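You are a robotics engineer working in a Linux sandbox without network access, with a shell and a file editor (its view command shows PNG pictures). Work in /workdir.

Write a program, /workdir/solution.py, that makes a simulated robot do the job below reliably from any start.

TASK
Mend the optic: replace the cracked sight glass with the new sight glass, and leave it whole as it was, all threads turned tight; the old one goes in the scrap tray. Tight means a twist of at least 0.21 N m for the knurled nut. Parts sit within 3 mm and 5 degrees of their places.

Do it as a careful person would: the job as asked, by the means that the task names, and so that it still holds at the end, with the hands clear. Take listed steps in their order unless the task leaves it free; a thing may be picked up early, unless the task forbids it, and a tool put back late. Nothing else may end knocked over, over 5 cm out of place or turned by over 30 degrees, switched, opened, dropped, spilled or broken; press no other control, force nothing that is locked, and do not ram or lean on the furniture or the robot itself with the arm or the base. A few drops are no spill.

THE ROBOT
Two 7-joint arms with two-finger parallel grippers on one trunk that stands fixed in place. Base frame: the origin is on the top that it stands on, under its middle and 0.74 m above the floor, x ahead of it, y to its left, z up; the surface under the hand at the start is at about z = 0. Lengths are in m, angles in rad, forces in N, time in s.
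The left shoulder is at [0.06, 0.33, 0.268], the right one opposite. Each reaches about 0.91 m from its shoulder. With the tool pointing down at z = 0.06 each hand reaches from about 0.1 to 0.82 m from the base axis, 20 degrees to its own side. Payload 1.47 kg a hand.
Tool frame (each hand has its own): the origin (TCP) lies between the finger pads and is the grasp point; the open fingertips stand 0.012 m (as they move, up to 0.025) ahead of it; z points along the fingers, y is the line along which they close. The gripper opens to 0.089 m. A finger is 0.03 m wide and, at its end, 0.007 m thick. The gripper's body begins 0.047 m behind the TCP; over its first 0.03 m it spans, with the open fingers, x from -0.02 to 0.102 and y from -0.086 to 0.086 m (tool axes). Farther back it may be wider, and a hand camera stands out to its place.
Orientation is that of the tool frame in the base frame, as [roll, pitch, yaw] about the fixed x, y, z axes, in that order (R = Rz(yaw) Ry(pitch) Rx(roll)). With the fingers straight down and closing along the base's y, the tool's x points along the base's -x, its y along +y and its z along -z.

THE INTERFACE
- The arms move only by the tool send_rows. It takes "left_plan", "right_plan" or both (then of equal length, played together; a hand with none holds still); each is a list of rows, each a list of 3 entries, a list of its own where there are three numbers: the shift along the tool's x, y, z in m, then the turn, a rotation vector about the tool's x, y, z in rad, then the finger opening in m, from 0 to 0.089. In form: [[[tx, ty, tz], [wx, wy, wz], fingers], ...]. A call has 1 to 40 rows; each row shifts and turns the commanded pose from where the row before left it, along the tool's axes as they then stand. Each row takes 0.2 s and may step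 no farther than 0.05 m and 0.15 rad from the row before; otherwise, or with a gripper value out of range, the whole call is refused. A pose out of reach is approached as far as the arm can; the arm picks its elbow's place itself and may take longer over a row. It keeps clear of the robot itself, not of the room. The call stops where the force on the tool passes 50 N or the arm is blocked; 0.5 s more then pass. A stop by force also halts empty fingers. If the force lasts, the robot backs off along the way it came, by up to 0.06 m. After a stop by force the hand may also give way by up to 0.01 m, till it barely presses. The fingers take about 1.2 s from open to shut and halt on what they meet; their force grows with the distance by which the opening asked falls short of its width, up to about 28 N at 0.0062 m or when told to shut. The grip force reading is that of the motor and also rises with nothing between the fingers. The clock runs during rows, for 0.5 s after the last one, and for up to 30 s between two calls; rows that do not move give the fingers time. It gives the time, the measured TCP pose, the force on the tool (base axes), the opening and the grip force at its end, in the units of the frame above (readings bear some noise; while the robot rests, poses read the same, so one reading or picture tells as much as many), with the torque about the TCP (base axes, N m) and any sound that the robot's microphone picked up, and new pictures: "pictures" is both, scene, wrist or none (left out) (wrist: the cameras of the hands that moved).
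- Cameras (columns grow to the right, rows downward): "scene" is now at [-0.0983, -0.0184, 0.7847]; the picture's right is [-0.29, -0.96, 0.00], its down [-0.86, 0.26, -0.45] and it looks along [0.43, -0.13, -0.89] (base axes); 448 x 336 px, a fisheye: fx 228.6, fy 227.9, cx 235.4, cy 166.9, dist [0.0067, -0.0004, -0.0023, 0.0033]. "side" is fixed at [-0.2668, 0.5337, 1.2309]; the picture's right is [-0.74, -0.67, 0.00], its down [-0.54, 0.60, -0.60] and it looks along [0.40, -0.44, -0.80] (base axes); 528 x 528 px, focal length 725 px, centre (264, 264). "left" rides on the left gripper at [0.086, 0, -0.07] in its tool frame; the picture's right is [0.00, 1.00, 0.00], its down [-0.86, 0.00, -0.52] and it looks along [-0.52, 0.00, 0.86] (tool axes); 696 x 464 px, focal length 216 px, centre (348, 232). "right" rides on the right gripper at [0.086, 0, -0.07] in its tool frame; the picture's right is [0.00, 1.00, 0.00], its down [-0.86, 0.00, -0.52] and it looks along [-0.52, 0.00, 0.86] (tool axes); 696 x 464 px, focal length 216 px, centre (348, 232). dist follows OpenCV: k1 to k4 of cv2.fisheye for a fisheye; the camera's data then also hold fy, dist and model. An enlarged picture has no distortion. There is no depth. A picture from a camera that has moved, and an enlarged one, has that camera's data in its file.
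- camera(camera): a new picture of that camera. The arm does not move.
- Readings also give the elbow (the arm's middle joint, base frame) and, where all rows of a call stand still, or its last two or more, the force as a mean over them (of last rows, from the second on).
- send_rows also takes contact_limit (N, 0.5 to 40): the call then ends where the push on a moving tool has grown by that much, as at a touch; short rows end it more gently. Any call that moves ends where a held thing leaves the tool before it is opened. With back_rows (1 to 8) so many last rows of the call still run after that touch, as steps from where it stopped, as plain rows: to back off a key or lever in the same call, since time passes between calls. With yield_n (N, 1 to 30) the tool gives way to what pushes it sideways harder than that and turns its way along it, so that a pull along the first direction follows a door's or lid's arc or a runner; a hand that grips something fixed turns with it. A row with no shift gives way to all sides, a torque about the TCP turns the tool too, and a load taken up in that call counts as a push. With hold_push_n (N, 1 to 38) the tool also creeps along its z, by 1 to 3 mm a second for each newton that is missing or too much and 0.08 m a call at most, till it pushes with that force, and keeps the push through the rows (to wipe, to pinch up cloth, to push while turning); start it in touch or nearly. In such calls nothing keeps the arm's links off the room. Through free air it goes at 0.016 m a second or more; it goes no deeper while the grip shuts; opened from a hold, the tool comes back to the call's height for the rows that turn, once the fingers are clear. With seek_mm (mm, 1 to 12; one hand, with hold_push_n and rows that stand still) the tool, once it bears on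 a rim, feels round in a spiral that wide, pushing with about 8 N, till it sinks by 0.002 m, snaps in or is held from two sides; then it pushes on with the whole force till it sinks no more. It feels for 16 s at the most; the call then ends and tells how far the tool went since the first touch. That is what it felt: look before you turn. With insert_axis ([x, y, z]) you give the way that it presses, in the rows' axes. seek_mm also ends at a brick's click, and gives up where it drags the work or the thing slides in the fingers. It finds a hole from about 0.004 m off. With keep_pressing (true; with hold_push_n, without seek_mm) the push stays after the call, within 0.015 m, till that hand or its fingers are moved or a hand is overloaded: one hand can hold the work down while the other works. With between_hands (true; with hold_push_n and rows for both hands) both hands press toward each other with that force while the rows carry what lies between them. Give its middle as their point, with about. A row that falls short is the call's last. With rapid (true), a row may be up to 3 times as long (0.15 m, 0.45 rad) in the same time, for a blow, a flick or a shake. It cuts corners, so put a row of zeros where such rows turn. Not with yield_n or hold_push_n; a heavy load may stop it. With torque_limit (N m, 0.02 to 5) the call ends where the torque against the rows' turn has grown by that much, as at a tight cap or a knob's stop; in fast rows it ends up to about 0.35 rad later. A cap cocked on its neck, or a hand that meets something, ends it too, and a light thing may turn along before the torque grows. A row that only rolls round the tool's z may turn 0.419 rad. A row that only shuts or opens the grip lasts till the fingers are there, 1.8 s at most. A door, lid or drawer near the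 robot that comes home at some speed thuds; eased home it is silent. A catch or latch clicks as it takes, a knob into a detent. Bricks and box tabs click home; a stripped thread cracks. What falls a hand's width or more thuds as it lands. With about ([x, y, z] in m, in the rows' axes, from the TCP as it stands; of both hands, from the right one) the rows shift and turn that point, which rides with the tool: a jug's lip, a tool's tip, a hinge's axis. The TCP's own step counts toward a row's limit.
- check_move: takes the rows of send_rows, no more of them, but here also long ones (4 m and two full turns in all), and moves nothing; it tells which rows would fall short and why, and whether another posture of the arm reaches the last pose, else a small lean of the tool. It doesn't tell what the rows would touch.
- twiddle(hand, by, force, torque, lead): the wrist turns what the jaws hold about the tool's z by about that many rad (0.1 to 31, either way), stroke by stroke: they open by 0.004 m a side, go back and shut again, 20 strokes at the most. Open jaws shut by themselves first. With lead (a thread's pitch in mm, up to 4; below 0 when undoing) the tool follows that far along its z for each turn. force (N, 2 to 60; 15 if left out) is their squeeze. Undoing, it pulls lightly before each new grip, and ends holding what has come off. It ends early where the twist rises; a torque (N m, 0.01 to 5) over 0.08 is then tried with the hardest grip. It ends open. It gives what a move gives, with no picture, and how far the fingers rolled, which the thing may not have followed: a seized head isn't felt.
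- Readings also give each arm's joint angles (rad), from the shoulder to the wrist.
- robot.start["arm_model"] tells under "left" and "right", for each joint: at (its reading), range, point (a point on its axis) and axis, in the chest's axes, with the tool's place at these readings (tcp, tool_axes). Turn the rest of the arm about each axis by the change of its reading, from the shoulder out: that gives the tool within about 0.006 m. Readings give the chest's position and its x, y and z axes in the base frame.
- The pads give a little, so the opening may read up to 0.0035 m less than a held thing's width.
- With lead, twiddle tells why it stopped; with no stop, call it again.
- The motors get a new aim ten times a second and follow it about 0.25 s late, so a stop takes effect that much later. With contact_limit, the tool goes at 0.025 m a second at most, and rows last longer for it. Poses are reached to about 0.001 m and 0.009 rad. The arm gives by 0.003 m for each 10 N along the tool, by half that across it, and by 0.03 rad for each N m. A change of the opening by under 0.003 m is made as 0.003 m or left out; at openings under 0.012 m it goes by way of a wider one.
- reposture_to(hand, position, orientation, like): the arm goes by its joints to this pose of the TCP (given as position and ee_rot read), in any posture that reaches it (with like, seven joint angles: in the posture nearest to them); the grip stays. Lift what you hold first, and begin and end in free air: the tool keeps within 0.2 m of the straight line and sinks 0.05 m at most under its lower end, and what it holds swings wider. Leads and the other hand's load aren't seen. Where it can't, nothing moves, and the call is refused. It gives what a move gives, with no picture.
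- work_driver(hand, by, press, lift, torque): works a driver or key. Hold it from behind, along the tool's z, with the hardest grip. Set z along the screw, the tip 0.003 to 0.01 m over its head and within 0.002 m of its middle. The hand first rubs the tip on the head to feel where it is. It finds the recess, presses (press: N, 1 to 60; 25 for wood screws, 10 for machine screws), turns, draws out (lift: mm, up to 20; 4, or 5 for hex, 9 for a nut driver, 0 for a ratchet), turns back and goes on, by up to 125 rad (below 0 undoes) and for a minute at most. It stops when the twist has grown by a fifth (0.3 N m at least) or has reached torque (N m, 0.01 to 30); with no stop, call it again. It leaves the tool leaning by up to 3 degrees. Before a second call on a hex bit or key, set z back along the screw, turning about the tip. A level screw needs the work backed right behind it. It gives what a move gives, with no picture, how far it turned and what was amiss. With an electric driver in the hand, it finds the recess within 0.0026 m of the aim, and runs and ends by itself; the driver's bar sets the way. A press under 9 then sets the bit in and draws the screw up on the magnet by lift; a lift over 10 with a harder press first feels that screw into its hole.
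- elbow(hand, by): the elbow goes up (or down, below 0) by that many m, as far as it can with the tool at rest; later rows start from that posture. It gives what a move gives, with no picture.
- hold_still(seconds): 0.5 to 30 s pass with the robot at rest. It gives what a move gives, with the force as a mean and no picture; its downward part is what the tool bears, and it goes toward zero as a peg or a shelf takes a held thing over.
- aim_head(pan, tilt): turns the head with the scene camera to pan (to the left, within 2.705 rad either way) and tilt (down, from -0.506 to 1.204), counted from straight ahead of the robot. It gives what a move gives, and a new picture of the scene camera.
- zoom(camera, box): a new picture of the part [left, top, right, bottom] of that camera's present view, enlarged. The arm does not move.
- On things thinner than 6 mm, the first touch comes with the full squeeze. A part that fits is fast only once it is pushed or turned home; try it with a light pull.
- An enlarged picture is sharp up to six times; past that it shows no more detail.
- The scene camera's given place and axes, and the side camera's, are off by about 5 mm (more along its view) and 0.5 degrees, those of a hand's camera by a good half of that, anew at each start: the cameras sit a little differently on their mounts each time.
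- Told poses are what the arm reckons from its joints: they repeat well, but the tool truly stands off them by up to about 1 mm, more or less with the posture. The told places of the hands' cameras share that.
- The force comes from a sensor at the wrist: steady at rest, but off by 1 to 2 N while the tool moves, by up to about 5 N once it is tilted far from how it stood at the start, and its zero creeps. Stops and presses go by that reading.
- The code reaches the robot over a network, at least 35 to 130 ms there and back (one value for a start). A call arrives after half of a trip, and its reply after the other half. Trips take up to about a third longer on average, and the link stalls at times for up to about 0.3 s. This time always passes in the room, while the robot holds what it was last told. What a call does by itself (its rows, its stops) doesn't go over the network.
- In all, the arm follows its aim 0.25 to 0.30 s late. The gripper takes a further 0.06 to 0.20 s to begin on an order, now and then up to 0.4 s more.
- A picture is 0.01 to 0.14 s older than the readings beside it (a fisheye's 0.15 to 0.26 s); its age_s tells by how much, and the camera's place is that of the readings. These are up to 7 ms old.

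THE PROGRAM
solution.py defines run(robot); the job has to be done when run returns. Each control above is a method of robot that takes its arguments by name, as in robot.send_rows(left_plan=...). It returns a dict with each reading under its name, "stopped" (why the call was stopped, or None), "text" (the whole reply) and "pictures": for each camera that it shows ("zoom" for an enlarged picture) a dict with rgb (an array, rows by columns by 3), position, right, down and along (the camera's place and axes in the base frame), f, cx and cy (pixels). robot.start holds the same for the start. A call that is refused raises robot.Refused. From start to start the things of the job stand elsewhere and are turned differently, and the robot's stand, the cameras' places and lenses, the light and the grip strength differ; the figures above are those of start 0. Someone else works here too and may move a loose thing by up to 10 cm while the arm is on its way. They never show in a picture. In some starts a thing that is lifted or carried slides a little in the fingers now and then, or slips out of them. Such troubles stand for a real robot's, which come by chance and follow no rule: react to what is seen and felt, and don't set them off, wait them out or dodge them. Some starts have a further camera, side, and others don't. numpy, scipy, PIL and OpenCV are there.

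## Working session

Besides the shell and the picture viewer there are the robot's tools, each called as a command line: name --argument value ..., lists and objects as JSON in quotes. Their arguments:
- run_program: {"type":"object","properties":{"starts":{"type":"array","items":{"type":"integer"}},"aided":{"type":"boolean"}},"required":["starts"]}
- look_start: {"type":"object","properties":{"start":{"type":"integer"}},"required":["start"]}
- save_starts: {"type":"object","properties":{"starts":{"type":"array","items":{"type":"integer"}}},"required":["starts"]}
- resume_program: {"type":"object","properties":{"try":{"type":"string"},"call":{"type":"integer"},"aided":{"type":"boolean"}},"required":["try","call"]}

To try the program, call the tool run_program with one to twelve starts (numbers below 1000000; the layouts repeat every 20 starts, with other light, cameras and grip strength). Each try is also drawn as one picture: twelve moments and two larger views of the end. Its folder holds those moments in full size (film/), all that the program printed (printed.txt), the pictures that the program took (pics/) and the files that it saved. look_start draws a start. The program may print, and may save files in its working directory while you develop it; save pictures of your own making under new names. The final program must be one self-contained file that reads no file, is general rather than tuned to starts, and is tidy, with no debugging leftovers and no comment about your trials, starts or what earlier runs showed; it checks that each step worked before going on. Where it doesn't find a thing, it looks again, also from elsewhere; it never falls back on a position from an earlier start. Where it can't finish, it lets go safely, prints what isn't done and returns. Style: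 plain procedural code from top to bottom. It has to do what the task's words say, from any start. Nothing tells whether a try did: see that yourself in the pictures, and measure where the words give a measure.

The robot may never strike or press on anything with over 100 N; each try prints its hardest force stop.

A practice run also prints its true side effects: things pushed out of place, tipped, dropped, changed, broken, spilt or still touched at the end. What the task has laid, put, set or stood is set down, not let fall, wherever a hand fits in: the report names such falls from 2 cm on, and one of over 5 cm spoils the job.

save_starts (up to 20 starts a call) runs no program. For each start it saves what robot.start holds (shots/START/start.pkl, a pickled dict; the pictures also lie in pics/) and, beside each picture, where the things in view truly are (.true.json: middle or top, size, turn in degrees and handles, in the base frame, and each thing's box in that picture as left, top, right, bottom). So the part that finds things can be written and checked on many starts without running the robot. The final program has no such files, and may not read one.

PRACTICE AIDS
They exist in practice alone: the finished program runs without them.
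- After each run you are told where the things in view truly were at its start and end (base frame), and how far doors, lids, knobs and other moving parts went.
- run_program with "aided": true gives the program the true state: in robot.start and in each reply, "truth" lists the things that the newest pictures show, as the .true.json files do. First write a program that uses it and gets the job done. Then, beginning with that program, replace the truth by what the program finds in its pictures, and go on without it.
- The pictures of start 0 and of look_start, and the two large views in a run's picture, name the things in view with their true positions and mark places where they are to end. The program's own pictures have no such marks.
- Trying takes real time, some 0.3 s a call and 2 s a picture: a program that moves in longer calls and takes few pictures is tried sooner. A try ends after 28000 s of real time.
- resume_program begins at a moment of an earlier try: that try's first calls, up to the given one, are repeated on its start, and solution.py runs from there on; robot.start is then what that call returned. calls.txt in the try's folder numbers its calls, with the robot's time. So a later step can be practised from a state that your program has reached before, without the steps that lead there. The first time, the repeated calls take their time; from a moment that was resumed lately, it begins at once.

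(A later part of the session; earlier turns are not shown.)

run_program --starts '[21,24,25,27,28,29,33,34,36,37,38,39]' --aided true

```text
start 21: the program ran to its end; ended at 10 s after 19 calls; force stops 0; side effects: none; picture: runs/010_start21/film.png
truly, at the start (base frame, m): new sight glass middle [0.357, 0.032, 0.019], turned -107.0 degrees; top seal middle [0.255, 0.12, 0.116], turned -90.0 degrees; optic head middle [0.255, 0.12, 0.132], turned -90.0 degrees; knurled nut middle [0.255, 0.12, 0.16], turned -90.0 degrees; cork middle [0.255, 0.12, 0.168], turned -90.0 degrees; cracked sight glass middle [0.255, 0.12, 0.095], turned -90.0 degrees; optic scrap top [0.284, -0.099, 0.004], turned -94.0 degrees; leaflet middle [0.517, 0.065, 0.133], turned -87.0 degrees; scrap tray middle [0.284, -0.099, 0.015], turned -94.0 degrees; clamp bar middle [0.335, 0.56, 0.004], turned -97.0 degrees
truly, at the end (base frame, m): new sight glass middle [0.357, 0.032, 0.019], turned -107.0 degrees; top seal middle [0.255, 0.12, 0.116], turned -90.0 degrees; optic head middle [0.255, 0.12, 0.132], turned -90.0 degrees; knurled nut middle [0.255, 0.12, 0.16], turned -90.0 degrees; cork middle [0.255, 0.12, 0.168], turned -90.0 degrees; cracked sight glass middle [0.255, 0.12, 0.095], turned -90.0 degrees; optic scrap top [0.284, -0.099, 0.004], turned -94.0 degrees; leaflet middle [0.517, 0.065, 0.133], turned -87.0 degrees; scrap tray middle [0.284, -0.099, 0.015], turned -94.0 degrees
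[go] t=3.8 p=[ 0.2173 -0.5854  0.4162] rv=[ 0.004  -0.0011  0.4686] F=[0.1, 0.1, -0.2] T=[-0.01, 0.02, -0.01] w=0.0889 g=0.1 j7=-3.06 stop= ["right hand out of reach, approached as far as the arm can: row 16 (row 16: the arm would meet the robot's body; short by 0.039 m and 0.035 rad)"]
[go] t=5.6 p=[0.2294 0.2197 0.3995] rv=[ 0.0016 -0.005  -0.0006] F=[-0.1, -0.1, 0.3] T=[0.01, 0.01, -0.02] w=0.0889 g=0.1 j7=2.756 stop= []
[still] t=6.4 p=[0.2299 0.2199 0.3997] rv=[ 0.0004 -0.     -0.0006] F=[0.1, 0.1, 0.0] T=[0.0, 0.03, -0.02] w=0.0889 g=0.1 j7=2.756 stop= []
[go] t=8.6 p=[0.2407 0.0932 0.3995] rv=[ 0.0036  0.002  -0.0006] F=[0.1, 0.1, -0.1] T=[-0.02, 0.02, 0.0] w=0.0889 g=0.0 j7=3.0 stop= ["left hand out of reach, approached as far as the arm can: row 4 (row 4: the arm would meet the robot's body; short by 0.022 m and 0.0 rad)"]
[still] t=9.4 p=[0.2408 0.0936 0.3996] rv=[-0.0004 -0.      0.0004] F=[0.1, 0.0, 0.0] T=[-0.01, 0.01, 0.0] w=0.0889 g=0.0 j7=3.0 stop= []

start 24: the program ran to its end; ended at 12 s after 19 calls; force stops 0; side effects: none; picture: runs/010_start24/film.png
truly, at the start (base frame, m): new sight glass middle [0.215, 0.197, 0.019], turned 83.0 degrees; top seal middle [0.305, 0.22, 0.116], turned -90.0 degrees; optic head middle [0.305, 0.22, 0.132], turned -90.0 degrees; knurled nut middle [0.305, 0.22, 0.16], turned -90.0 degrees; cork middle [0.305, 0.22, 0.168], turned -90.0 degrees; cracked sight glass middle [0.305, 0.22, 0.095], turned -90.0 degrees; optic scrap top [0.229, -0.071, 0.004], turned -39.0 degrees; leaflet middle [0.583, 0.087, 0.133], turned -85.0 degrees; scrap tray middle [0.229, -0.071, 0.015], turned -39.0 degrees
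truly, at the end (base frame, m): new sight glass middle [0.215, 0.197, 0.019], turned 83.0 degrees; top seal middle [0.305, 0.22, 0.116], turned -90.0 degrees; optic head middle [0.305, 0.22, 0.132], turned -90.0 degrees; knurled nut middle [0.305, 0.22, 0.16], turned -90.0 degrees; cork middle [0.305, 0.22, 0.168], turned -90.0 degrees; cracked sight glass middle [0.305, 0.22, 0.095], turned -90.0 degrees; optic scrap top [0.229, -0.071, 0.004], turned -39.0 degrees; scrap tray middle [0.229, -0.071, 0.015], turned -39.0 degrees
[go] t=4.4 p=[ 0.2065 -0.5825  0.4189] rv=[ 0.002  -0.0016  0.4716] F=[0.0, 0.2, -0.3] T=[-0.03, -0.01, 0.0] w=0.0889 g=0.1 j7=-3.061 stop= ["right hand out of reach, approached as far as the arm can: row 18 (row 18: the arm would meet the robot's body; short by 0.038 m and 0.035 rad)"]
[go] t=7.0 p=[0.229  0.2201 0.3999] rv=[ 0.0016 -0.002   0.0004] F=[-0.3, 0.1, -0.1] T=[-0.02, -0.04, 0.0] w=0.0889 g=0.1 j7=2.637 stop= []
[still] t=7.9 p=[0.2294 0.2203 0.4   ] rv=[-0.0004 -0.      0.0004] F=[-0.3, 0.0, -0.1] T=[0.0, -0.04, 0.0] w=0.0889 g=0.0 j7=2.637 stop= []
[go] t=10.3 p=[0.2402 0.0811 0.4002] rv=[0.0036 0.002  0.0004] F=[0.2, -0.3, -0.3] T=[0.03, 0.02, 0.01] w=0.0889 g=0.1 j7=3.06 stop= ["left hand out of reach, approached as far as the arm can: row 4 (row 4: the arm would meet the robot's body; short by 0.009 m and 0.0 rad)"]
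[still] t=11.2 p=[0.24   0.0809 0.4   ] rv=[-0.0006  0.     -0.0006] F=[-0.1, -0.2, 0.0] T=[0.02, -0.02, 0.0] w=0.0889 g=0.1 j7=3.06 stop= []

start 25: the program ran to its end; ended at 12 s after 19 calls; force stops 0; side effects: none; picture: runs/010_start25/film.png
truly, at the start (base frame, m): new sight glass middle [0.094, 0.148, 0.019], turned 41.0 degrees; top seal middle [0.205, 0.12, 0.116], turned -90.0 degrees; optic head middle [0.205, 0.12, 0.132], turned -90.0 degrees; knurled nut middle [0.205, 0.12, 0.16], turned -90.0 degrees; cork middle [0.205, 0.12, 0.168], turned -90.0 degrees; cracked sight glass middle [0.205, 0.12, 0.095], turned -90.0 degrees; optic scrap top [0.117, -0.179, 0.004], turned -156.0 degrees; leaflet middle [0.427, 0.075, 0.133], turned -102.0 degrees
truly, at the end (base frame, m): new sight glass middle [0.094, 0.148, 0.019], turned 41.0 degrees; top seal middle [0.205, 0.12, 0.116], turned -90.0 degrees; optic head middle [0.205, 0.12, 0.132], turned -90.0 degrees; knurled nut middle [0.205, 0.12, 0.16], turned -90.0 degrees; cork middle [0.205, 0.12, 0.168], turned -90.0 degrees; cracked sight glass middle [0.205, 0.12, 0.095], turned -90.0 degrees; optic scrap top [0.117, -0.179, 0.004], turned -156.0 degrees; leaflet middle [0.427, 0.075, 0.133], turned -102.0 degrees; scrap tray middle [0.117, -0.179, 0.015], turned -156.0 degrees
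[go] t=4.2 p=[ 0.2152 -0.5842  0.4183] rv=[ 0.0004 -0.0041  0.4726] F=[-0.1, -0.1, -0.2] T=[0.02, -0.01, 0.0] w=0.0888 g=0.1 j7=-3.065 stop= ["right hand out of reach, approached as far as the arm can: row 17 (row 17: the arm would meet the robot's body; short by 0.039 m and 0.035 rad)"]
[go] t=5.5 p=[0.2298 0.2199 0.4002] rv=[ 0.0016 -0.002   0.0004] F=[-0.2, -0.2, 0.1] T=[0.02, -0.03, 0.0] w=0.0888 g=0.0 j7=-2.248 stop= []
[still] t=6.3 p=[0.2301 0.2201 0.4006] rv=[-0.0016 -0.002   0.0006] F=[0.1, 0.1, 0.2] T=[-0.02, 0.0, 0.0] w=0.0888 g=0.1 j7=-2.25 stop= []
[go] t=9.7 p=[ 0.2494 -0.0403  0.3988] rv=[0.0056 0.004  0.0006] F=[0.2, -0.1, -0.3] T=[-0.01, 0.03, -0.01] w=0.0888 g=0.1 j7=-2.032 stop= []
[still] t=10.6 p=[ 0.2495 -0.0402  0.399 ] rv=[0.0036 0.002  0.0006] F=[0.0, -0.1, 0.2] T=[0.0, 0.0, 0.0] w=0.0888 g=0.1 j7=-2.032 stop= []

start 27: the program ran to its end; ended at 11 s after 19 calls; force stops 0; side effects: none; picture: runs/010_start27/film.png
truly, at the start (base frame, m): new sight glass middle [0.289, 0.053, 0.019], turned -28.0 degrees; top seal middle [0.205, 0.22, 0.116], turned -90.0 degrees; optic head middle [0.205, 0.22, 0.132], turned -90.0 degrees; knurled nut middle [0.205, 0.22, 0.16], turned -90.0 degrees; cork middle [0.205, 0.22, 0.168], turned -90.0 degrees; cracked sight glass middle [0.205, 0.22, 0.095], turned -90.0 degrees; optic scrap top [0.149, 0.038, 0.004], turned 75.0 degrees; leaflet middle [0.447, 0.189, 0.133], turned -87.0 degrees; clamp bar middle [0.285, 0.66, 0.004], turned -97.0 degrees
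truly, at the end (base frame, m): new sight glass middle [0.289, 0.053, 0.019], turned -28.0 degrees; top seal middle [0.205, 0.22, 0.116], turned -90.0 degrees; optic head middle [0.205, 0.22, 0.132], turned -90.0 degrees; knurled nut middle [0.205, 0.22, 0.16], turned -90.0 degrees; cork middle [0.205, 0.22, 0.168], turned -90.0 degrees; cracked sight glass middle [0.205, 0.22, 0.095], turned -90.0 degrees; optic scrap top [0.149, 0.038, 0.004], turned 75.0 degrees; leaflet middle [0.447, 0.189, 0.133], turned -87.0 degrees; scrap tray middle [0.149, 0.038, 0.015], turned 75.0 degrees
[go] t=4.0 p=[ 0.211  -0.5841  0.4196] rv=[0.0055 0.0013 0.4716] F=[-0.1, 0.3, -0.1] T=[-0.05, -0.02, 0.0] w=0.0887 g=0.1 j7=-3.058 stop= ["right hand out of reach, approached as far as the arm can: row 17 (row 17: the arm would meet the robot's body; short by 0.038 m and 0.035 rad)"]
[go] t=6.4 p=[0.2294 0.2199 0.3999] rv=[ 0.0004 -0.002   0.0004] F=[0.5, -0.1, 0.0] T=[0.01, 0.07, 0.0] w=0.0887 g=0.1 j7=2.761 stop= []
[still] t=7.2 p=[0.2297 0.2202 0.4001] rv=[0.0004 0.     0.0004] F=[0.3, -0.2, 0.0] T=[0.02, 0.05, 0.0] w=0.0887 g=0.0 j7=2.761 stop= []
[go] t=9.2 p=[0.2405 0.082  0.4005] rv=[0.0036 0.     0.0004] F=[0.2, -0.2, 0.1] T=[0.03, 0.03, 0.01] w=0.0887 g=0.1 j7=3.051 stop= ["left hand out of reach, approached as far as the arm can: row 4 (row 4: the arm would meet the robot's body; short by 0.011 m and 0.0 rad)"]
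[still] t=10.0 p=[0.2404 0.0824 0.4007] rv=[-0.0004 -0.      0.0006] F=[0.2, -0.3, -0.1] T=[0.05, 0.03, -0.02] w=0.0887 g=0.0 j7=3.051 stop= []

start 28: the program ran to its end; ended at 10 s after 19 calls; force stops 0; side effects: none; picture: runs/010_start28/film.png
truly, at the start (base frame, m): new sight glass middle [0.348, 0.171, 0.019], turned -169.0 degrees; top seal middle [0.255, 0.17, 0.116], turned -90.0 degrees; optic head middle [0.255, 0.17, 0.132], turned -90.0 degrees; knurled nut middle [0.255, 0.17, 0.16], turned -90.0 degrees; cork middle [0.255, 0.17, 0.168], turned -90.0 degrees; cracked sight glass middle [0.255, 0.17, 0.095], turned -90.0 degrees; optic scrap top [0.202, 0.0, 0.004], turned -80.0 degrees; leaflet middle [0.513, 0.276, 0.133], turned -98.0 degrees; scrap tray middle [0.202, 0.0, 0.015], turned -80.0 degrees; clamp bar middle [0.335, 0.61, 0.004], turned -97.0 degrees
truly, at the end (base frame, m): new sight glass middle [0.348, 0.171, 0.019], turned -169.0 degrees; top seal middle [0.255, 0.17, 0.116], turned -90.0 degrees; optic head middle [0.255, 0.17, 0.132], turned -90.0 degrees; knurled nut middle [0.255, 0.17, 0.16], turned -90.0 degrees; cork middle [0.255, 0.17, 0.168], turned -90.0 degrees; cracked sight glass middle [0.255, 0.17, 0.095], turned -90.0 degrees; optic scrap top [0.202, 0.0, 0.004], turned -80.0 degrees; scrap tray middle [0.202, 0.0, 0.015], turned -80.0 degrees
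[go] t=4.2 p=[ 0.2099 -0.5844  0.4154] rv=[ 0.006  -0.0006  0.4726] F=[0.2, -0.2, 0.2] T=[0.02, 0.03, 0.0] w=0.0888 g=0.0 j7=-3.063 stop= ["right hand out of reach, approached as far as the arm can: row 18 (row 18: the arm would meet the robot's body; short by 0.038 m and 0.035 rad)"]
[go] t=6.4 p=[0.2294 0.2202 0.3999] rv=[0.0016 0.     0.0004] F=[0.0, 0.3, 0.2] T=[-0.04, 0.01, -0.01] w=0.0888 g=0.0 j7=2.768 stop= []
[still] t=7.2 p=[0.2297 0.2205 0.4002] rv=[-0.0004  0.002   0.0004] F=[0.1, 0.3, 0.2] T=[-0.05, 0.02, 0.0] w=0.0888 g=0.0 j7=2.768 stop= []
[go] t=9.1 p=[0.2408 0.0832 0.3995] rv=[0.0036 0.002  0.0016] F=[0.1, 0.2, 0.3] T=[-0.02, 0.02, 0.0] w=0.0888 g=0.1 j7=3.054 stop= ["left hand out of reach, approached as far as the arm can: row 4 (row 4: the arm would meet the robot's body; short by 0.012 m and 0.0 rad)"]
[still] t=9.9 p=[0.2408 0.0835 0.3997] rv=[ 0.0004  0.002  -0.0006] F=[-0.1, 0.2, 0.1] T=[-0.02, 0.01, 0.0] w=0.0888 g=0.1 j7=3.053 stop= []

start 29: the program ran to its end; ended at 10 s after 19 calls; force stops 0; side effects: none; picture: runs/010_start29/film.png
truly, at the start (base frame, m): new sight glass middle [0.152, -0.01, 0.019], turned 59.0 degrees; top seal middle [0.205, 0.17, 0.116], turned -90.0 degrees; optic head middle [0.205, 0.17, 0.132], turned -90.0 degrees; knurled nut middle [0.205, 0.17, 0.16], turned -90.0 degrees; cork middle [0.205, 0.17, 0.168], turned -90.0 degrees; cracked sight glass middle [0.205, 0.17, 0.095], turned -90.0 degrees; optic scrap top [0.29, -0.007, 0.004], turned -9.0 degrees; leaflet middle [0.421, 0.298, 0.133], turned -83.0 degrees; scrap tray middle [0.29, -0.007, 0.015], turned -9.0 degrees
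truly, at the end (base frame, m): new sight glass middle [0.152, -0.01, 0.019], turned 59.0 degrees; top seal middle [0.205, 0.17, 0.116], turned -90.0 degrees; optic head middle [0.205, 0.17, 0.132], turned -90.0 degrees; knurled nut middle [0.205, 0.17, 0.16], turned -90.0 degrees; cork middle [0.205, 0.17, 0.168], turned -90.0 degrees; cracked sight glass middle [0.205, 0.17, 0.095], turned -90.0 degrees; optic scrap top [0.29, -0.007, 0.004], turned -9.0 degrees; scrap tray middle [0.29, -0.007, 0.015], turned -9.0 degrees; leaflet middle [0.421, 0.298, 0.133], turned -83.0 degrees
[go] t=4.2 p=[ 0.2086 -0.5847  0.4157] rv=[-0.0006 -0.0001  0.4736] F=[-0.3, 0.6, 0.2] T=[-0.07, -0.03, -0.01] w=0.0889 g=0.2 j7=-3.063 stop= ["right hand out of reach, approached as far as the arm can: row 18 (row 18: the arm would meet the robot's body; short by 0.037 m and 0.017 rad)"]
[go] t=6.3 p=[0.2295 0.2198 0.3996] rv=[ 0.0016 -0.     -0.0006] F=[0.1, 0.0, 0.1] T=[0.0, 0.01, 0.0] w=0.0889 g=0.0 j7=2.761 stop= []
[still] t=7.1 p=[0.2298 0.2202 0.3999] rv=[-0.0004  0.     -0.0006] F=[0.2, -0.1, 0.0] T=[0.01, 0.03, 0.0] w=0.0889 g=0.0 j7=2.761 stop= []
[go] t=9.0 p=[0.2401 0.0833 0.3999] rv=[ 0.0036  0.002  -0.0004] F=[0.1, -0.1, 0.0] T=[0.0, 0.02, 0.0] w=0.0889 g=0.1 j7=3.047 stop= ["left hand out of reach, approached as far as the arm can: row 4 (row 4: the arm would meet the robot's body; short by 0.012 m and 0.0 rad)"]
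[still] t=9.8 p=[0.2401 0.0837 0.4001] rv=[0.0006 0.     0.0004] F=[-0.1, -0.1, 0.0] T=[0.02, -0.02, 0.0] w=0.0889 g=0.1 j7=3.047 stop= []

start 33: the program ran to its end; ended at 10 s after 19 calls; force stops 0; side effects: none; picture: runs/010_start33/film.png
truly, at the start (base frame, m): new sight glass middle [0.188, 0.162, 0.019], turned -131.0 degrees; top seal middle [0.255, 0.07, 0.116], turned -90.0 degrees; optic head middle [0.255, 0.07, 0.132], turned -90.0 degrees; knurled nut middle [0.255, 0.07, 0.16], turned -90.0 degrees; cork middle [0.255, 0.07, 0.168], turned -90.0 degrees; cracked sight glass middle [0.255, 0.07, 0.095], turned -90.0 degrees; optic scrap top [0.235, -0.177, 0.004], turned -130.0 degrees; scrap tray middle [0.235, -0.177, 0.015], turned -130.0 degrees; leaflet middle [0.527, 0.184, 0.133], turned -78.0 degrees
truly, at the end (base frame, m): new sight glass middle [0.188, 0.162, 0.019], turned -131.0 degrees; top seal middle [0.255, 0.07, 0.116], turned -90.0 degrees; optic head middle [0.255, 0.07, 0.132], turned -90.0 degrees; knurled nut middle [0.255, 0.07, 0.16], turned -90.0 degrees; cork middle [0.255, 0.07, 0.168], turned -90.0 degrees; cracked sight glass middle [0.255, 0.07, 0.095], turned -90.0 degrees; optic scrap top [0.235, -0.177, 0.004], turned -130.0 degrees; scrap tray middle [0.235, -0.177, 0.015], turned -130.0 degrees
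[go] t=3.6 p=[ 0.2116 -0.5846  0.417 ] rv=[0.0016 0.0004 0.4646] F=[0.3, 0.4, 0.0] T=[-0.05, 0.06, 0.01] w=0.0888 g=0.0 j7=-3.06 stop= ["right hand out of reach, approached as far as the arm can: row 15 (row 15: the arm would meet the robot's body; short by 0.038 m and 0.035 rad)"]
[go] t=5.1 p=[0.2298 0.2202 0.3987] rv=[-0.0016 -0.003   0.0056] F=[-0.4, 0.5, 0.1] T=[-0.06, -0.06, 0.0] w=0.0888 g=0.0 j7=-2.306 stop= []
[still] t=5.9 p=[0.2303 0.22   0.3992] rv=[-0.0016 -0.      0.0036] F=[-0.2, 0.0, 0.4] T=[0.0, -0.04, 0.0] w=0.0888 g=0.1 j7=-2.307 stop= []
[go] t=8.7 p=[ 0.2488 -0.0401  0.4003] rv=[ 0.0056 -0.     -0.0036] F=[-0.2, 0.3, 0.0] T=[-0.04, -0.02, -0.01] w=0.0888 g=0.2 j7=-2.049 stop= []
[still] t=9.5 p=[ 0.2488 -0.0401  0.4003] rv=[ 0.0016 -0.     -0.0036] F=[-0.2, 0.4, 0.2] T=[-0.06, -0.03, -0.01] w=0.0888 g=0.1 j7=-2.049 stop= []

start 34: the program ran to its end; ended at 12 s after 19 calls; force stops 0; side effects: none; picture: runs/010_start34/film.png
truly, at the start (base frame, m): new sight glass middle [0.393, 0.049, 0.019], turned -165.0 degrees; top seal middle [0.255, 0.27, 0.116], turned -90.0 degrees; optic head middle [0.255, 0.27, 0.132], turned -90.0 degrees; knurled nut middle [0.255, 0.27, 0.16], turned -90.0 degrees; cork middle [0.255, 0.27, 0.168], turned -90.0 degrees; cracked sight glass middle [0.255, 0.27, 0.095], turned -90.0 degrees; optic scrap top [0.167, -0.101, 0.004], turned -109.0 degrees; leaflet middle [0.481, 0.361, 0.133], turned -77.0 degrees; scrap tray middle [0.167, -0.101, 0.015], turned -109.0 degrees
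truly, at the end (base frame, m): new sight glass middle [0.393, 0.049, 0.019], turned -165.0 degrees; top seal middle [0.255, 0.27, 0.116], turned -90.0 degrees; optic head middle [0.255, 0.27, 0.132], turned -90.0 degrees; knurled nut middle [0.255, 0.27, 0.16], turned -90.0 degrees; cork middle [0.255, 0.27, 0.168], turned -90.0 degrees; cracked sight glass middle [0.255, 0.27, 0.095], turned -90.0 degrees; optic scrap top [0.167, -0.101, 0.004], turned -109.0 degrees; scrap tray middle [0.167, -0.101, 0.015], turned -109.0 degrees
[go] t=4.1 p=[ 0.2073 -0.5834  0.4179] rv=[ 0.004  -0.0011  0.4726] F=[0.1, -0.2, 0.5] T=[0.02, 0.02, 0.0] w=0.0889 g=0.2 j7=-3.061 stop= ["right hand out of reach, approached as far as the arm can: row 17 (row 17: the arm would meet the robot's body; short by 0.038 m and 0.035 rad)"]
[go] t=6.1 p=[0.2294 0.2194 0.3998] rv=[0.0016 0.     0.0016] F=[0.0, 0.0, -0.3] T=[0.01, 0.0, 0.01] w=0.0889 g=0.1 j7=2.761 stop= []
[still] t=7.0 p=[0.2296 0.2198 0.4001] rv=[-0.0004 -0.      0.0016] F=[-0.1, 0.2, 0.0] T=[-0.03, -0.01, 0.01] w=0.0889 g=0.1 j7=2.761 stop= []
[go] t=9.7 p=[0.2396 0.0934 0.3997] rv=[0.0036 0.     0.0016] F=[-0.1, 0.1, -0.3] T=[-0.01, 0.0, 0.01] w=0.0889 g=0.1 j7=3.0 stop= ["left hand out of reach, approached as far as the arm can: row 4 (row 4: the arm would meet the robot's body; short by 0.022 m and 0.0 rad)"]
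[still] t=10.6 p=[0.2396 0.0937 0.3998] rv=[0.0006 0.     0.0016] F=[0.1, 0.2, -0.2] T=[-0.02, 0.03, 0.01] w=0.0889 g=0.1 j7=3.0 stop= []

start 36: the program ran to its end; ended at 12 s after 19 calls; force stops 0; side effects: none; picture: runs/010_start36/film.png
truly, at the start (base frame, m): new sight glass middle [0.429, 0.161, 0.019], turned 28.0 degrees; top seal middle [0.305, 0.17, 0.116], turned -90.0 degrees; optic head middle [0.305, 0.17, 0.132], turned -90.0 degrees; knurled nut middle [0.305, 0.17, 0.16], turned -90.0 degrees; cork middle [0.305, 0.17, 0.168], turned -90.0 degrees; cracked sight glass middle [0.305, 0.17, 0.095], turned -90.0 degrees; optic scrap top [0.144, 0.051, 0.004], turned -105.0 degrees; scrap tray middle [0.144, 0.051, 0.015], turned -105.0 degrees; clamp bar middle [0.385, 0.61, 0.004], turned -97.0 degrees; leaflet middle [0.595, 0.152, 0.133], turned -97.0 degrees
truly, at the end (base frame, m): new sight glass middle [0.429, 0.161, 0.019], turned 28.0 degrees; top seal middle [0.305, 0.17, 0.116], turned -90.0 degrees; optic head middle [0.305, 0.17, 0.132], turned -90.0 degrees; knurled nut middle [0.305, 0.17, 0.16], turned -90.0 degrees; cork middle [0.305, 0.17, 0.168], turned -90.0 degrees; cracked sight glass middle [0.305, 0.17, 0.095], turned -90.0 degrees; optic scrap top [0.144, 0.051, 0.004], turned -105.0 degrees; scrap tray middle [0.144, 0.051, 0.015], turned -105.0 degrees
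[go] t=4.1 p=[ 0.2059 -0.5833  0.4168] rv=[-0.0006 -0.0001  0.4696] F=[-0.1, 0.2, -0.1] T=[-0.03, -0.02, 0.0] w=0.0888 g=0.1 j7=-3.058 stop= ["right hand out of reach, approached as far as the arm can: row 17 (row 17: the arm would meet the robot's body; short by 0.038 m and 0.035 rad)"]
[go] t=7.1 p=[0.2301 0.2211 0.4012] rv=[0.0004 0.     0.0016] F=[0.1, -0.2, 0.0] T=[0.02, 0.01, 0.0] w=0.0888 g=0.1 j7=2.758 stop= []
[still] t=8.7 p=[0.2297 0.2201 0.4001] rv=[0.0004 0.     0.0006] F=[0.0, 0.0, 0.1] T=[0.0, -0.01, 0.0] w=0.0888 g=0.1 j7=2.759 stop= []
[go] t=10.7 p=[0.2407 0.0834 0.3994] rv=[0.0036 0.002  0.0016] F=[0.0, 0.1, -0.1] T=[-0.03, -0.02, 0.01] w=0.0888 g=0.1 j7=3.047 stop= ["left hand out of reach, approached as far as the arm can: row 4 (row 4: the arm would meet the robot's body; short by 0.012 m and 0.0 rad)"]
[still] t=11.5 p=[0.2407 0.0838 0.3996] rv=[-0.0006 -0.      0.0006] F=[0.1, 0.0, 0.0] T=[-0.01, 0.01, 0.0] w=0.0888 g=0.1 j7=3.046 stop= []

start 37: the program ran to its end; ended at 11 s after 19 calls; force stops 0; side effects: none; picture: runs/010_start37/film.png
truly, at the start (base frame, m): new sight glass middle [0.397, 0.154, 0.019], turned 69.0 degrees; top seal middle [0.305, 0.22, 0.116], turned -90.0 degrees; optic head middle [0.305, 0.22, 0.132], turned -90.0 degrees; knurled nut middle [0.305, 0.22, 0.16], turned -90.0 degrees; cork middle [0.305, 0.22, 0.168], turned -90.0 degrees; cracked sight glass middle [0.305, 0.22, 0.095], turned -90.0 degrees; optic scrap top [0.267, -0.002, 0.004], turned -91.0 degrees; scrap tray middle [0.267, -0.002, 0.015], turned -91.0 degrees; clamp bar middle [0.385, 0.66, 0.004], turned -97.0 degrees; leaflet middle [0.568, 0.141, 0.133], turned -82.0 degrees
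truly, at the end (base frame, m): new sight glass middle [0.397, 0.154, 0.019], turned 69.0 degrees; top seal middle [0.305, 0.22, 0.116], turned -90.0 degrees; optic head middle [0.305, 0.22, 0.132], turned -90.0 degrees; knurled nut middle [0.305, 0.22, 0.16], turned -90.0 degrees; cork middle [0.305, 0.22, 0.168], turned -90.0 degrees; cracked sight glass middle [0.305, 0.22, 0.095], turned -90.0 degrees; optic scrap top [0.267, -0.002, 0.004], turned -91.0 degrees; scrap tray middle [0.267, -0.002, 0.015], turned -91.0 degrees
[go] t=4.3 p=[ 0.2065 -0.5832  0.4203] rv=[0.0016 0.0004 0.4726] F=[-0.2, 0.4, 0.1] T=[-0.06, -0.03, 0.0] w=0.0888 g=0.0 j7=-3.056 stop= ["right hand out of reach, approached as far as the arm can: row 18 (row 18: the arm would meet the robot's body; short by 0.037 m and 0.035 rad)"]
[go] t=6.9 p=[0.2296 0.2194 0.4002] rv=[0.0016 0.     0.0006] F=[0.0, 0.1, 0.0] T=[0.0, 0.0, 0.01] w=0.0888 g=0.0 j7=2.763 stop= []
[still] t=7.7 p=[0.2299 0.2198 0.4006] rv=[0.0006 0.     0.0006] F=[0.0, 0.2, 0.3] T=[-0.01, 0.0, 0.01] w=0.0888 g=0.0 j7=2.763 stop= []
[go] t=9.7 p=[0.2405 0.0825 0.3999] rv=[ 0.0036  0.002  -0.0004] F=[-0.1, 0.3, -0.5] T=[-0.04, -0.03, 0.0] w=0.0888 g=0.0 j7=3.049 stop= ["left hand out of reach, approached as far as the arm can: row 4 (row 4: the arm would meet the robot's body; short by 0.011 m and 0.0 rad)"]
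[still] t=10.5 p=[0.2404 0.0829 0.4   ] rv=[0.0006 0.     0.0006] F=[-0.6, 0.1, -0.3] T=[-0.01, -0.09, 0.0] w=0.0888 g=0.0 j7=3.049 stop= []

start 38: the program ran to its end; ended at 11 s after 19 calls; force stops 0; side effects: none; picture: runs/010_start38/film.png
truly, at the start (base frame, m): new sight glass middle [0.106, 0.075, 0.019], turned 106.0 degrees; top seal middle [0.205, 0.17, 0.116], turned -90.0 degrees; optic head middle [0.205, 0.17, 0.132], turned -90.0 degrees; knurled nut middle [0.205, 0.17, 0.16], turned -90.0 degrees; cork middle [0.205, 0.17, 0.168], turned -90.0 degrees; cracked sight glass middle [0.205, 0.17, 0.095], turned -90.0 degrees; optic scrap top [0.175, -0.182, 0.004], turned -61.0 degrees; leaflet middle [0.48, 0.206, 0.133], turned -79.0 degrees; clamp bar middle [0.285, 0.61, 0.004], turned -97.0 degrees
truly, at the end (base frame, m): new sight glass middle [0.106, 0.075, 0.019], turned 106.0 degrees; top seal middle [0.205, 0.17, 0.116], turned -90.0 degrees; optic head middle [0.205, 0.17, 0.132], turned -90.0 degrees; knurled nut middle [0.205, 0.17, 0.16], turned -90.0 degrees; cork middle [0.205, 0.17, 0.168], turned -90.0 degrees; cracked sight glass middle [0.205, 0.17, 0.095], turned -90.0 degrees; optic scrap top [0.175, -0.182, 0.004], turned -61.0 degrees; leaflet middle [0.48, 0.206, 0.133], turned -79.0 degrees
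[go] t=4.0 p=[ 0.2124 -0.5831  0.4202] rv=[0.005  0.0033 0.4696] F=[0.1, 0.5, -0.1] T=[-0.08, 0.01, -0.01] w=0.0888 g=0.0 j7=-3.061 stop= ["right hand out of reach, approached as far as the arm can: row 17 (row 17: the arm would meet the robot's body; short by 0.039 m and 0.035 rad)"]
[go] t=6.2 p=[0.2295 0.2198 0.3997] rv=[ 0.0016 -0.     -0.0004] F=[0.3, 0.2, 0.0] T=[-0.02, 0.04, -0.01] w=0.0888 g=0.0 j7=2.761 stop= []
[still] t=7.1 p=[0.2297 0.2202 0.4   ] rv=[-0.0004  0.     -0.0004] F=[0.3, 0.3, -0.3] T=[-0.04, 0.04, -0.01] w=0.0888 g=0.0 j7=2.761 stop= []
[go] t=9.5 p=[0.241  0.0819 0.4001] rv=[ 0.0056 -0.     -0.0004] F=[-0.1, -0.2, -0.4] T=[0.04, -0.02, 0.0] w=0.0888 g=0.0 j7=3.047 stop= ["left hand out of reach, approached as far as the arm can: row 4 (row 4: the arm would meet the robot's body; short by 0.011 m and 0.0 rad)"]
[still] t=10.4 p=[0.241 0.082 0.4  ] rv=[ 0.0006 -0.002  -0.0004] F=[-0.1, 0.1, -0.1] T=[-0.01, -0.01, 0.0] w=0.0888 g=0.1 j7=3.049 stop= []

start 39: the program ran to its end; ended at 10 s after 19 calls; force stops 0; side effects: none; picture: runs/010_start39/film.png
truly, at the start (base frame, m): new sight glass middle [0.232, -0.067, 0.019], turned -126.0 degrees; top seal middle [0.205, 0.07, 0.116], turned -90.0 degrees; optic head middle [0.205, 0.07, 0.132], turned -90.0 degrees; knurled nut middle [0.205, 0.07, 0.16], turned -90.0 degrees; cork middle [0.205, 0.07, 0.168], turned -90.0 degrees; cracked sight glass middle [0.205, 0.07, 0.095], turned -90.0 degrees; optic scrap top [0.239, -0.285, 0.004], turned -90.0 degrees; leaflet middle [0.447, -0.024, 0.133], turned -98.0 degrees
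truly, at the end (base frame, m): new sight glass middle [0.232, -0.067, 0.019], turned -126.0 degrees; top seal middle [0.205, 0.07, 0.116], turned -90.0 degrees; optic head middle [0.205, 0.07, 0.132], turned -90.0 degrees; knurled nut middle [0.205, 0.07, 0.16], turned -90.0 degrees; cork middle [0.205, 0.07, 0.168], turned -90.0 degrees; cracked sight glass middle [0.205, 0.07, 0.095], turned -90.0 degrees; optic scrap top [0.239, -0.285, 0.004], turned -90.0 degrees; leaflet middle [0.447, -0.024, 0.133], turned -98.0 degrees
[go] t=3.0 p=[ 0.2112 -0.5858  0.4211] rv=[0.0057 0.0003 0.4576] F=[0.0, -0.1, -0.3] T=[0.02, 0.02, 0.0] w=0.0888 g=0.1 j7=-3.056 stop= ["right hand out of reach, approached as far as the arm can: row 12 (row 12: the arm would meet the robot's body; short by 0.037 m and 0.035 rad)"]
[go] t=4.6 p=[0.2293 0.2206 0.4   ] rv=[ 0.0004 -0.002   0.0016] F=[0.0, 0.0, 0.0] T=[0.0, 0.01, 0.0] w=0.0888 g=0.0 j7=-2.22 stop= []
[still] t=5.5 p=[0.2297 0.2203 0.4002] rv=[0.0004 0.     0.0016] F=[0.1, 0.0, 0.2] T=[-0.01, 0.02, 0.0] w=0.0888 g=0.1 j7=-2.22 stop= []
[go] t=8.4 p=[ 0.2498 -0.0412  0.4001] rv=[0.0036 0.     0.0016] F=[0.0, -0.3, -0.1] T=[0.03, 0.01, 0.01] w=0.0888 g=0.1 j7=-2.023 stop= []
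[still] t=9.3 p=[ 0.2498 -0.0404  0.3998] rv=[-0.0006 -0.      0.0016] F=[0.1, -0.3, -0.2] T=[0.05, 0.01, 0.0] w=0.0888 g=0.1 j7=-2.025 stop= []
```

```bash
cd /workdir; grep -h "out of reach" runs/01*/printed.txt runs/02*/printed.txt | cut -c1-300; python3 - <<'EOF'
import pickle,cv2,numpy as np,glob
fs=sorted(glob.glob('runs/0[12]*/data.pkl'))
print(fs)
W=[];G=[]
for f in fs:
    T,D=pickle.load(open(f,'rb'))
    W.append(cv2.resize([c for t,r,c in D if t=='wide0'][0]['rgb'][:340,60:640],None,fx=0.8,fy=0.8,interpolation=cv2.INTER_AREA))
    G.append([c for t,r,c in D if t=='glass1'][0]['rgb'][132:332,248:448])
cv2.imwrite('v/a.png',np.vstack([np.hstack(W[i:i+4]) for i in (0,4,8)])[...,::-1])
cv2.imwrite('v/b.png',np.vstack([np.hstack(G[i:i+6]) for i in (0,6)])[...,::-1])
EOF
```

```text
[go] t=3.8 p=[ 0.2173 -0.5854  0.4162] rv=[ 0.004  -0.0011  0.4686] F=[0.1, 0.1, -0.2] T=[-0.01, 0.02, -0.01] w=0.0889 g=0.1 j7=-3.06 stop= ["right hand out of reach, approached as far as the arm can: row 16 (row 16: the arm would meet the robot's body; short by 0.039 m and 0.035 rad)"]
[go] t=8.6 p=[0.2407 0.0932 0.3995] rv=[ 0.0036  0.002  -0.0006] F=[0.1, 0.1, -0.1] T=[-0.02, 0.02, 0.0] w=0.0889 g=0.0 j7=3.0 stop= ["left hand out of reach, approached as far as the arm can: row 4 (row 4: the arm would meet the robot's body; short by 0.022 m and 0.0 rad)"]
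[go] t=4.4 p=[ 0.2065 -0.5825  0.4189] rv=[ 0.002  -0.0016  0.4716] F=[0.0, 0.2, -0.3] T=[-0.03, -0.01, 0.0] w=0.0889 g=0.1 j7=-3.061 stop= ["right hand out of reach, approached as far as the arm can: row 18 (row 18: the arm would meet the robot's body; short by 0.038 m and 0.035 rad)"]
[go] t=10.3 p=[0.2402 0.0811 0.4002] rv=[0.0036 0.002  0.0004] F=[0.2, -0.3, -0.3] T=[0.03, 0.02, 0.01] w=0.0889 g=0.1 j7=3.06 stop= ["left hand out of reach, approached as far as the arm can: row 4 (row 4: the arm would meet the robot's body; short by 0.009 m and 0.0 rad)"]
[go] t=4.2 p=[ 0.2152 -0.5842  0.4183] rv=[ 0.0004 -0.0041  0.4726] F=[-0.1, -0.1, -0.2] T=[0.02, -0.01, 0.0] w=0.0888 g=0.1 j7=-3.065 stop= ["right hand out of reach, approached as far as the arm can: row 17 (row 17: the arm would meet the robot's body; short by 0.039 m and 0.035 rad)"]
[go] t=4.0 p=[ 0.211  -0.5841  0.4196] rv=[0.0055 0.0013 0.4716] F=[-0.1, 0.3, -0.1] T=[-0.05, -0.02, 0.0] w=0.0887 g=0.1 j7=-3.058 stop= ["right hand out of reach, approached as far as the arm can: row 17 (row 17: the arm would meet the robot's body; short by 0.038 m and 0.035 rad)"]
[go] t=9.2 p=[0.2405 0.082  0.4005] rv=[0.0036 0.     0.0004] F=[0.2, -0.2, 0.1] T=[0.03, 0.03, 0.01] w=0.0887 g=0.1 j7=3.051 stop= ["left hand out of reach, approached as far as the arm can: row 4 (row 4: the arm would meet the robot's body; short by 0.011 m and 0.0 rad)"]
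[go] t=4.2 p=[ 0.2099 -0.5844  0.4154] rv=[ 0.006  -0.0006  0.4726] F=[0.2, -0.2, 0.2] T=[0.02, 0.03, 0.0] w=0.0888 g=0.0 j7=-3.063 stop= ["right hand out of reach, approached as far as the arm can: row 18 (row 18: the arm would meet the robot's body; short by 0.038 m and 0.035 rad)"]
[go] t=9.1 p=[0.2408 0.0832 0.3995] rv=[0.0036 0.002  0.0016] F=[0.1, 0.2, 0.3] T=[-0.02, 0.02, 0.0] w=0.0888 g=0.1 j7=3.054 stop= ["left hand out of reach, approached as far as the arm can: row 4 (row 4: the arm would meet the robot's body; short by 0.012 m and 0.0 rad)"]
[go] t=4.2 p=[ 0.2086 -0.5847  0.4157] rv=[-0.0006 -0.0001  0.4736] F=[-0.3, 0.6, 0.2] T=[-0.07, -0.03, -0.01] w=0.0889 g=0.2 j7=-3.063 stop= ["right hand out of reach, approached as far as the arm can: row 18 (row 18: the arm would meet the robot's body; short by 0.037 m and 0.017 rad)"]
[go] t=9.0 p=[0.2401 0.0833 0.3999] rv=[ 0.0036  0.002  -0.0004] F=[0.1, -0.1, 0.0] T=[0.0, 0.02, 0.0] w=0.0889 g=0.1 j7=3.047 stop= ["left hand out of reach, approached as far as the arm can: row 4 (row 4: the arm would meet the robot's body; short by 0.012 m and 0.0 rad)"]
[go] t=3.6 p=[ 0.2116 -0.5846  0.417 ] rv=[0.0016 0.0004 0.4646] F=[0.3, 0.4, 0.0] T=[-0.05, 0.06, 0.01] w=0.0888 g=0.0 j7=-3.06 stop= ["right hand out of reach, approached as far as the arm can: row 15 (row 15: the arm would meet the robot's body; short by 0.038 m and 0.035 rad)"]
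[go] t=4.1 p=[ 0.2073 -0.5834  0.4179] rv=[ 0.004  -0.0011  0.4726] F=[0.1, -0.2, 0.5] T=[0.02, 0.02, 0.0] w=0.0889 g=0.2 j7=-3.061 stop= ["right hand out of reach, approached as far as the arm can: row 17 (row 17: the arm would meet the robot's body; short by 0.038 m and 0.035 rad)"]
[go] t=9.7 p=[0.2396 0.0934 0.3997] rv=[0.0036 0.     0.0016] F=[-0.1, 0.1, -0.3] T=[-0.01, 0.0, 0.01] w=0.0889 g=0.1 j7=3.0 stop= ["left hand out of reach, approached as far as the arm can: row 4 (row 4: the arm would meet the robot's body; short by 0.022 m and 0.0 rad)"]
[go] t=4.1 p=[ 0.2059 -0.5833  0.4168] rv=[-0.0006 -0.0001  0.4696] F=[-0.1, 0.2, -0.1] T=[-0.03, -0.02, 0.0] w=0.0888 g=0.1 j7=-3.058 stop= ["right hand out of reach, approached as far as the arm can: row 17 (row 17: the arm would meet the robot's body; short by 0.038 m and 0.035 rad)"]
[go] t=10.7 p=[0.2407 0.0834 0.3994] rv=[0.0036 0.002  0.0016] F=[0.0, 0.1, -0.1] T=[-0.03, -0.02, 0.01] w=0.0888 g=0.1 j7=3.047 stop= ["left hand out of reach, approached as far as the arm can: row 4 (row 4: the arm would meet the robot's body; short by 0.012 m and 0.0 rad)"]
[go] t=4.3 p=[ 0.2065 -0.5832  0.4203] rv=[0.0016 0.0004 0.4726] F=[-0.2, 0.4, 0.1] T=[-0.06, -0.03, 0.0] w=0.0888 g=0.0 j7=-3.056 stop= ["right hand out of reach, approached as far as the arm can: row 18 (row 18: the arm would meet the robot's body; short by 0.037 m and 0.035 rad)"]
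[go] t=9.7 p=[0.2405 0.0825 0.3999] rv=[ 0.0036  0.002  -0.0004] F=[-0.1, 0.3, -0.5] T=[-0.04, -0.03, 0.0] w=0.0888 g=0.0 j7=3.049 stop= ["left hand out of reach, approached as far as the arm can: row 4 (row 4: the arm would meet the robot's body; short by 0.011 m and 0.0 rad)"]
[go] t=4.0 p=[ 0.2124 -0.5831  0.4202] rv=[0.005  0.0033 0.4696] F=[0.1, 0.5, -0.1] T=[-0.08, 0.01, -0.01] w=0.0888 g=0.0 j7=-3.061 stop= ["right hand out of reach, approached as far as the arm can: row 17 (row 17: the arm would meet the robot's body; short by 0.039 m and 0.035 rad)"]
[go] t=9.5 p=[0.241  0.0819 0.4001] rv=[ 0.0056 -0.     -0.0004] F=[-0.1, -0.2, -0.4] T=[0.04, -0.02, 0.0] w=0.0888 g=0.0 j7=3.047 stop= ["left hand out of reach, approached as far as the arm can: row 4 (row 4: the arm would meet the robot's body; short by 0.011 m and 0.0 rad)"]
[go] t=3.0 p=[ 0.2112 -0.5858  0.4211] rv=[0.0057 0.0003 0.4576] F=[0.0, -0.1, -0.3] T=[0.02, 0.02, 0.0] w=0.0888 g=0.1 j7=-3.056 stop= ["right hand out of reach, approached as far as the arm can: row 12 (row 12: the arm would meet the robot's body; short by 0.037 m and 0.035 rad)"]
['runs/010_start21/data.pkl', 'runs/010_start24/data.pkl', 'runs/010_start25/data.pkl', 'runs/010_start27/data.pkl', 'runs/010_start28/data.pkl', 'runs/010_start29/data.pkl', 'runs/010_start33/data.pkl', 'runs/010_start34/data.pkl', 'runs/010_start36/data.pkl', 'runs/010_start37/data.pkl', 'runs/010_start38/data.pkl', 'runs/010_start39/data.pkl']grep: runs/02*/printed.txt: No such file or directory
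```

```bash
cd /workdir
python3 - <<'EOF'
import pickle,glob
for s in range(20):
    d=pickle.load(open(f'shots/{s}/start.pkl','rb'))
    print(s,d['left_position'][:2],d['left_joint angles'],d['right_joint angles'])
for f in sorted(glob.glob('runs/010*/data.pkl'))[:3]:
    T,D=pickle.load(open(f,'rb'))
    print(f,D[0][1]['left_joint angles'],D[-1][1]['left_joint angles'],D[0][1]['right_joint angles'])
EOF
```

```text
0 [0.3566, 0.1621] [1.22, -0.532, -0.499, 2.03, -0.246, 1.588, -2.363] [0.991, -0.492, -0.347, 2.07, -0.162, 1.539, -2.456]
1 [0.2921, 0.2609] [1.138, -0.845, -0.405, 2.063, -0.314, 1.868, -2.375] [0.681, -0.194, -0.01, 1.773, -0.002, 1.564, -2.471]
2 [0.3244, 0.4372] [-0.895, -0.646, 0.309, 2.051, 0.185, 1.712, 2.522] [0.794, 0.105, 0.077, 1.541, -0.009, 1.497, -2.271]
3 [0.267, 0.2865] [1.044, -0.853, -0.337, 1.96, -0.276, 1.993, -2.438] [0.707, -0.003, 0.086, 1.604, 0.0, 1.541, -2.349]
4 [0.3465, 0.4279] [-0.817, -0.532, 0.302, 1.864, 0.155, 1.789, 2.625] [0.824, -0.045, 0.106, 1.424, 0.005, 1.761, -2.211]
5 [0.2709, 0.2826] [1.175, -0.869, -0.377, 1.939, -0.316, 2.016, -2.358] [0.531, 0.159, 0.164, 1.4, -0.026, 1.583, -2.449]
6 [0.2918, 0.2611] [0.984, -0.791, -0.34, 2.044, -0.251, 1.852, -2.471] [0.672, 0.003, 0.103, 1.48, 0.0, 1.658, -2.367]
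7 [0.4225, 0.4892] [-0.923, -0.286, 0.419, 1.845, 0.115, 1.56, 2.62] [0.911, 0.002, 0.075, 1.468, 0.0, 1.67, -2.157]
8 [0.3163, 0.338] [1.196, -0.983, -0.55, 2.072, -0.485, 1.936, -2.459] [0.744, 0.031, 0.08, 1.632, -0.003, 1.478, -2.318]
9 [0.3283, 0.487] [-0.691, -0.517, 0.108, 1.983, 0.054, 1.674, 2.55] [0.869, -0.051, 0.091, 1.573, 0.005, 1.62, -2.182]
10 [0.3049, 0.2459] [1.004, -0.78, -0.368, 2.131, -0.26, 1.749, -2.452] [0.794, -0.073, 0.11, 1.433, 0.009, 1.782, -2.236]
11 [0.4013, 0.5092] [-0.927, -0.321, 0.358, 1.904, 0.112, 1.541, 2.553] [0.859, -0.08, 0.072, 1.548, 0.005, 1.676, -2.211]
12 [0.288, 0.2654] [1.009, -0.792, -0.344, 1.993, -0.257, 1.897, -2.464] [0.761, -0.127, 0.108, 1.489, 0.014, 1.78, -2.271]
13 [0.3165, 0.2306] [1.194, -0.672, -0.435, 1.861, -0.281, 1.894, -2.388] [0.925, -0.286, -0.251, 1.833, -0.072, 1.59, -2.459]
14 [0.3484, 0.521] [-0.997, -0.41, 0.293, 1.843, 0.117, 1.691, 2.429] [0.752, 0.03, 0.075, 1.698, -0.003, 1.415, -2.314]
15 [0.3624, 0.1495] [0.976, -0.41, -0.319, 1.887, -0.127, 1.644, -2.468] [0.949, -0.276, -0.279, 1.681, -0.077, 1.724, -2.473]
16 [0.368, 0.3865] [-0.934, -0.651, 0.494, 2.114, 0.291, 1.618, 2.627] [0.888, -0.079, 0.073, 1.726, 0.005, 1.494, -2.182]
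17 [0.3838, 0.4793] [-1.031, -0.466, 0.456, 2.063, 0.199, 1.504, 2.508] [0.874, -0.047, 0.091, 1.583, 0.005, 1.604, -2.176]
18 [0.4277, 0.4526] [-2.047, -0.958, 0.913, 1.78, 0.771, 1.95, 2.082] [0.508, 0.162, 0.201, 1.468, -0.031, 1.515, -2.433]
19 [0.368, 0.1337] [1.159, -0.356, -0.438, 1.752, -0.152, 1.714, -2.421] [1.189, -0.569, -0.449, 1.826, -0.244, 1.831, -2.402]
runs/010_start21/data.pkl [-0.822, -1.204, 0.456, 2.161, 0.494, 2.093, 2.756] [-0.899, -1.262, 0.635, 1.953, 0.782, 2.211, 3.0] [1.445, -1.527, -0.323, 1.778, -0.925, 2.733, -3.06]
runs/010_start24/data.pkl [-0.965, -1.269, 0.456, 2.145, 0.529, 2.162, 2.637] [-0.862, -1.236, 0.66, 1.934, 0.791, 2.19, 3.06] [1.415, -1.522, -0.316, 1.785, -0.892, 2.73, -3.061]
runs/010_start25/data.pkl [1.08, -0.918, -0.227, 2.217, -0.185, 1.826, -2.25] [1.178, -0.182, -0.07, 1.744, -0.012, 1.583, -2.032] [1.44, -1.522, -0.319, 1.777, -0.916, 2.731, -3.065]
```

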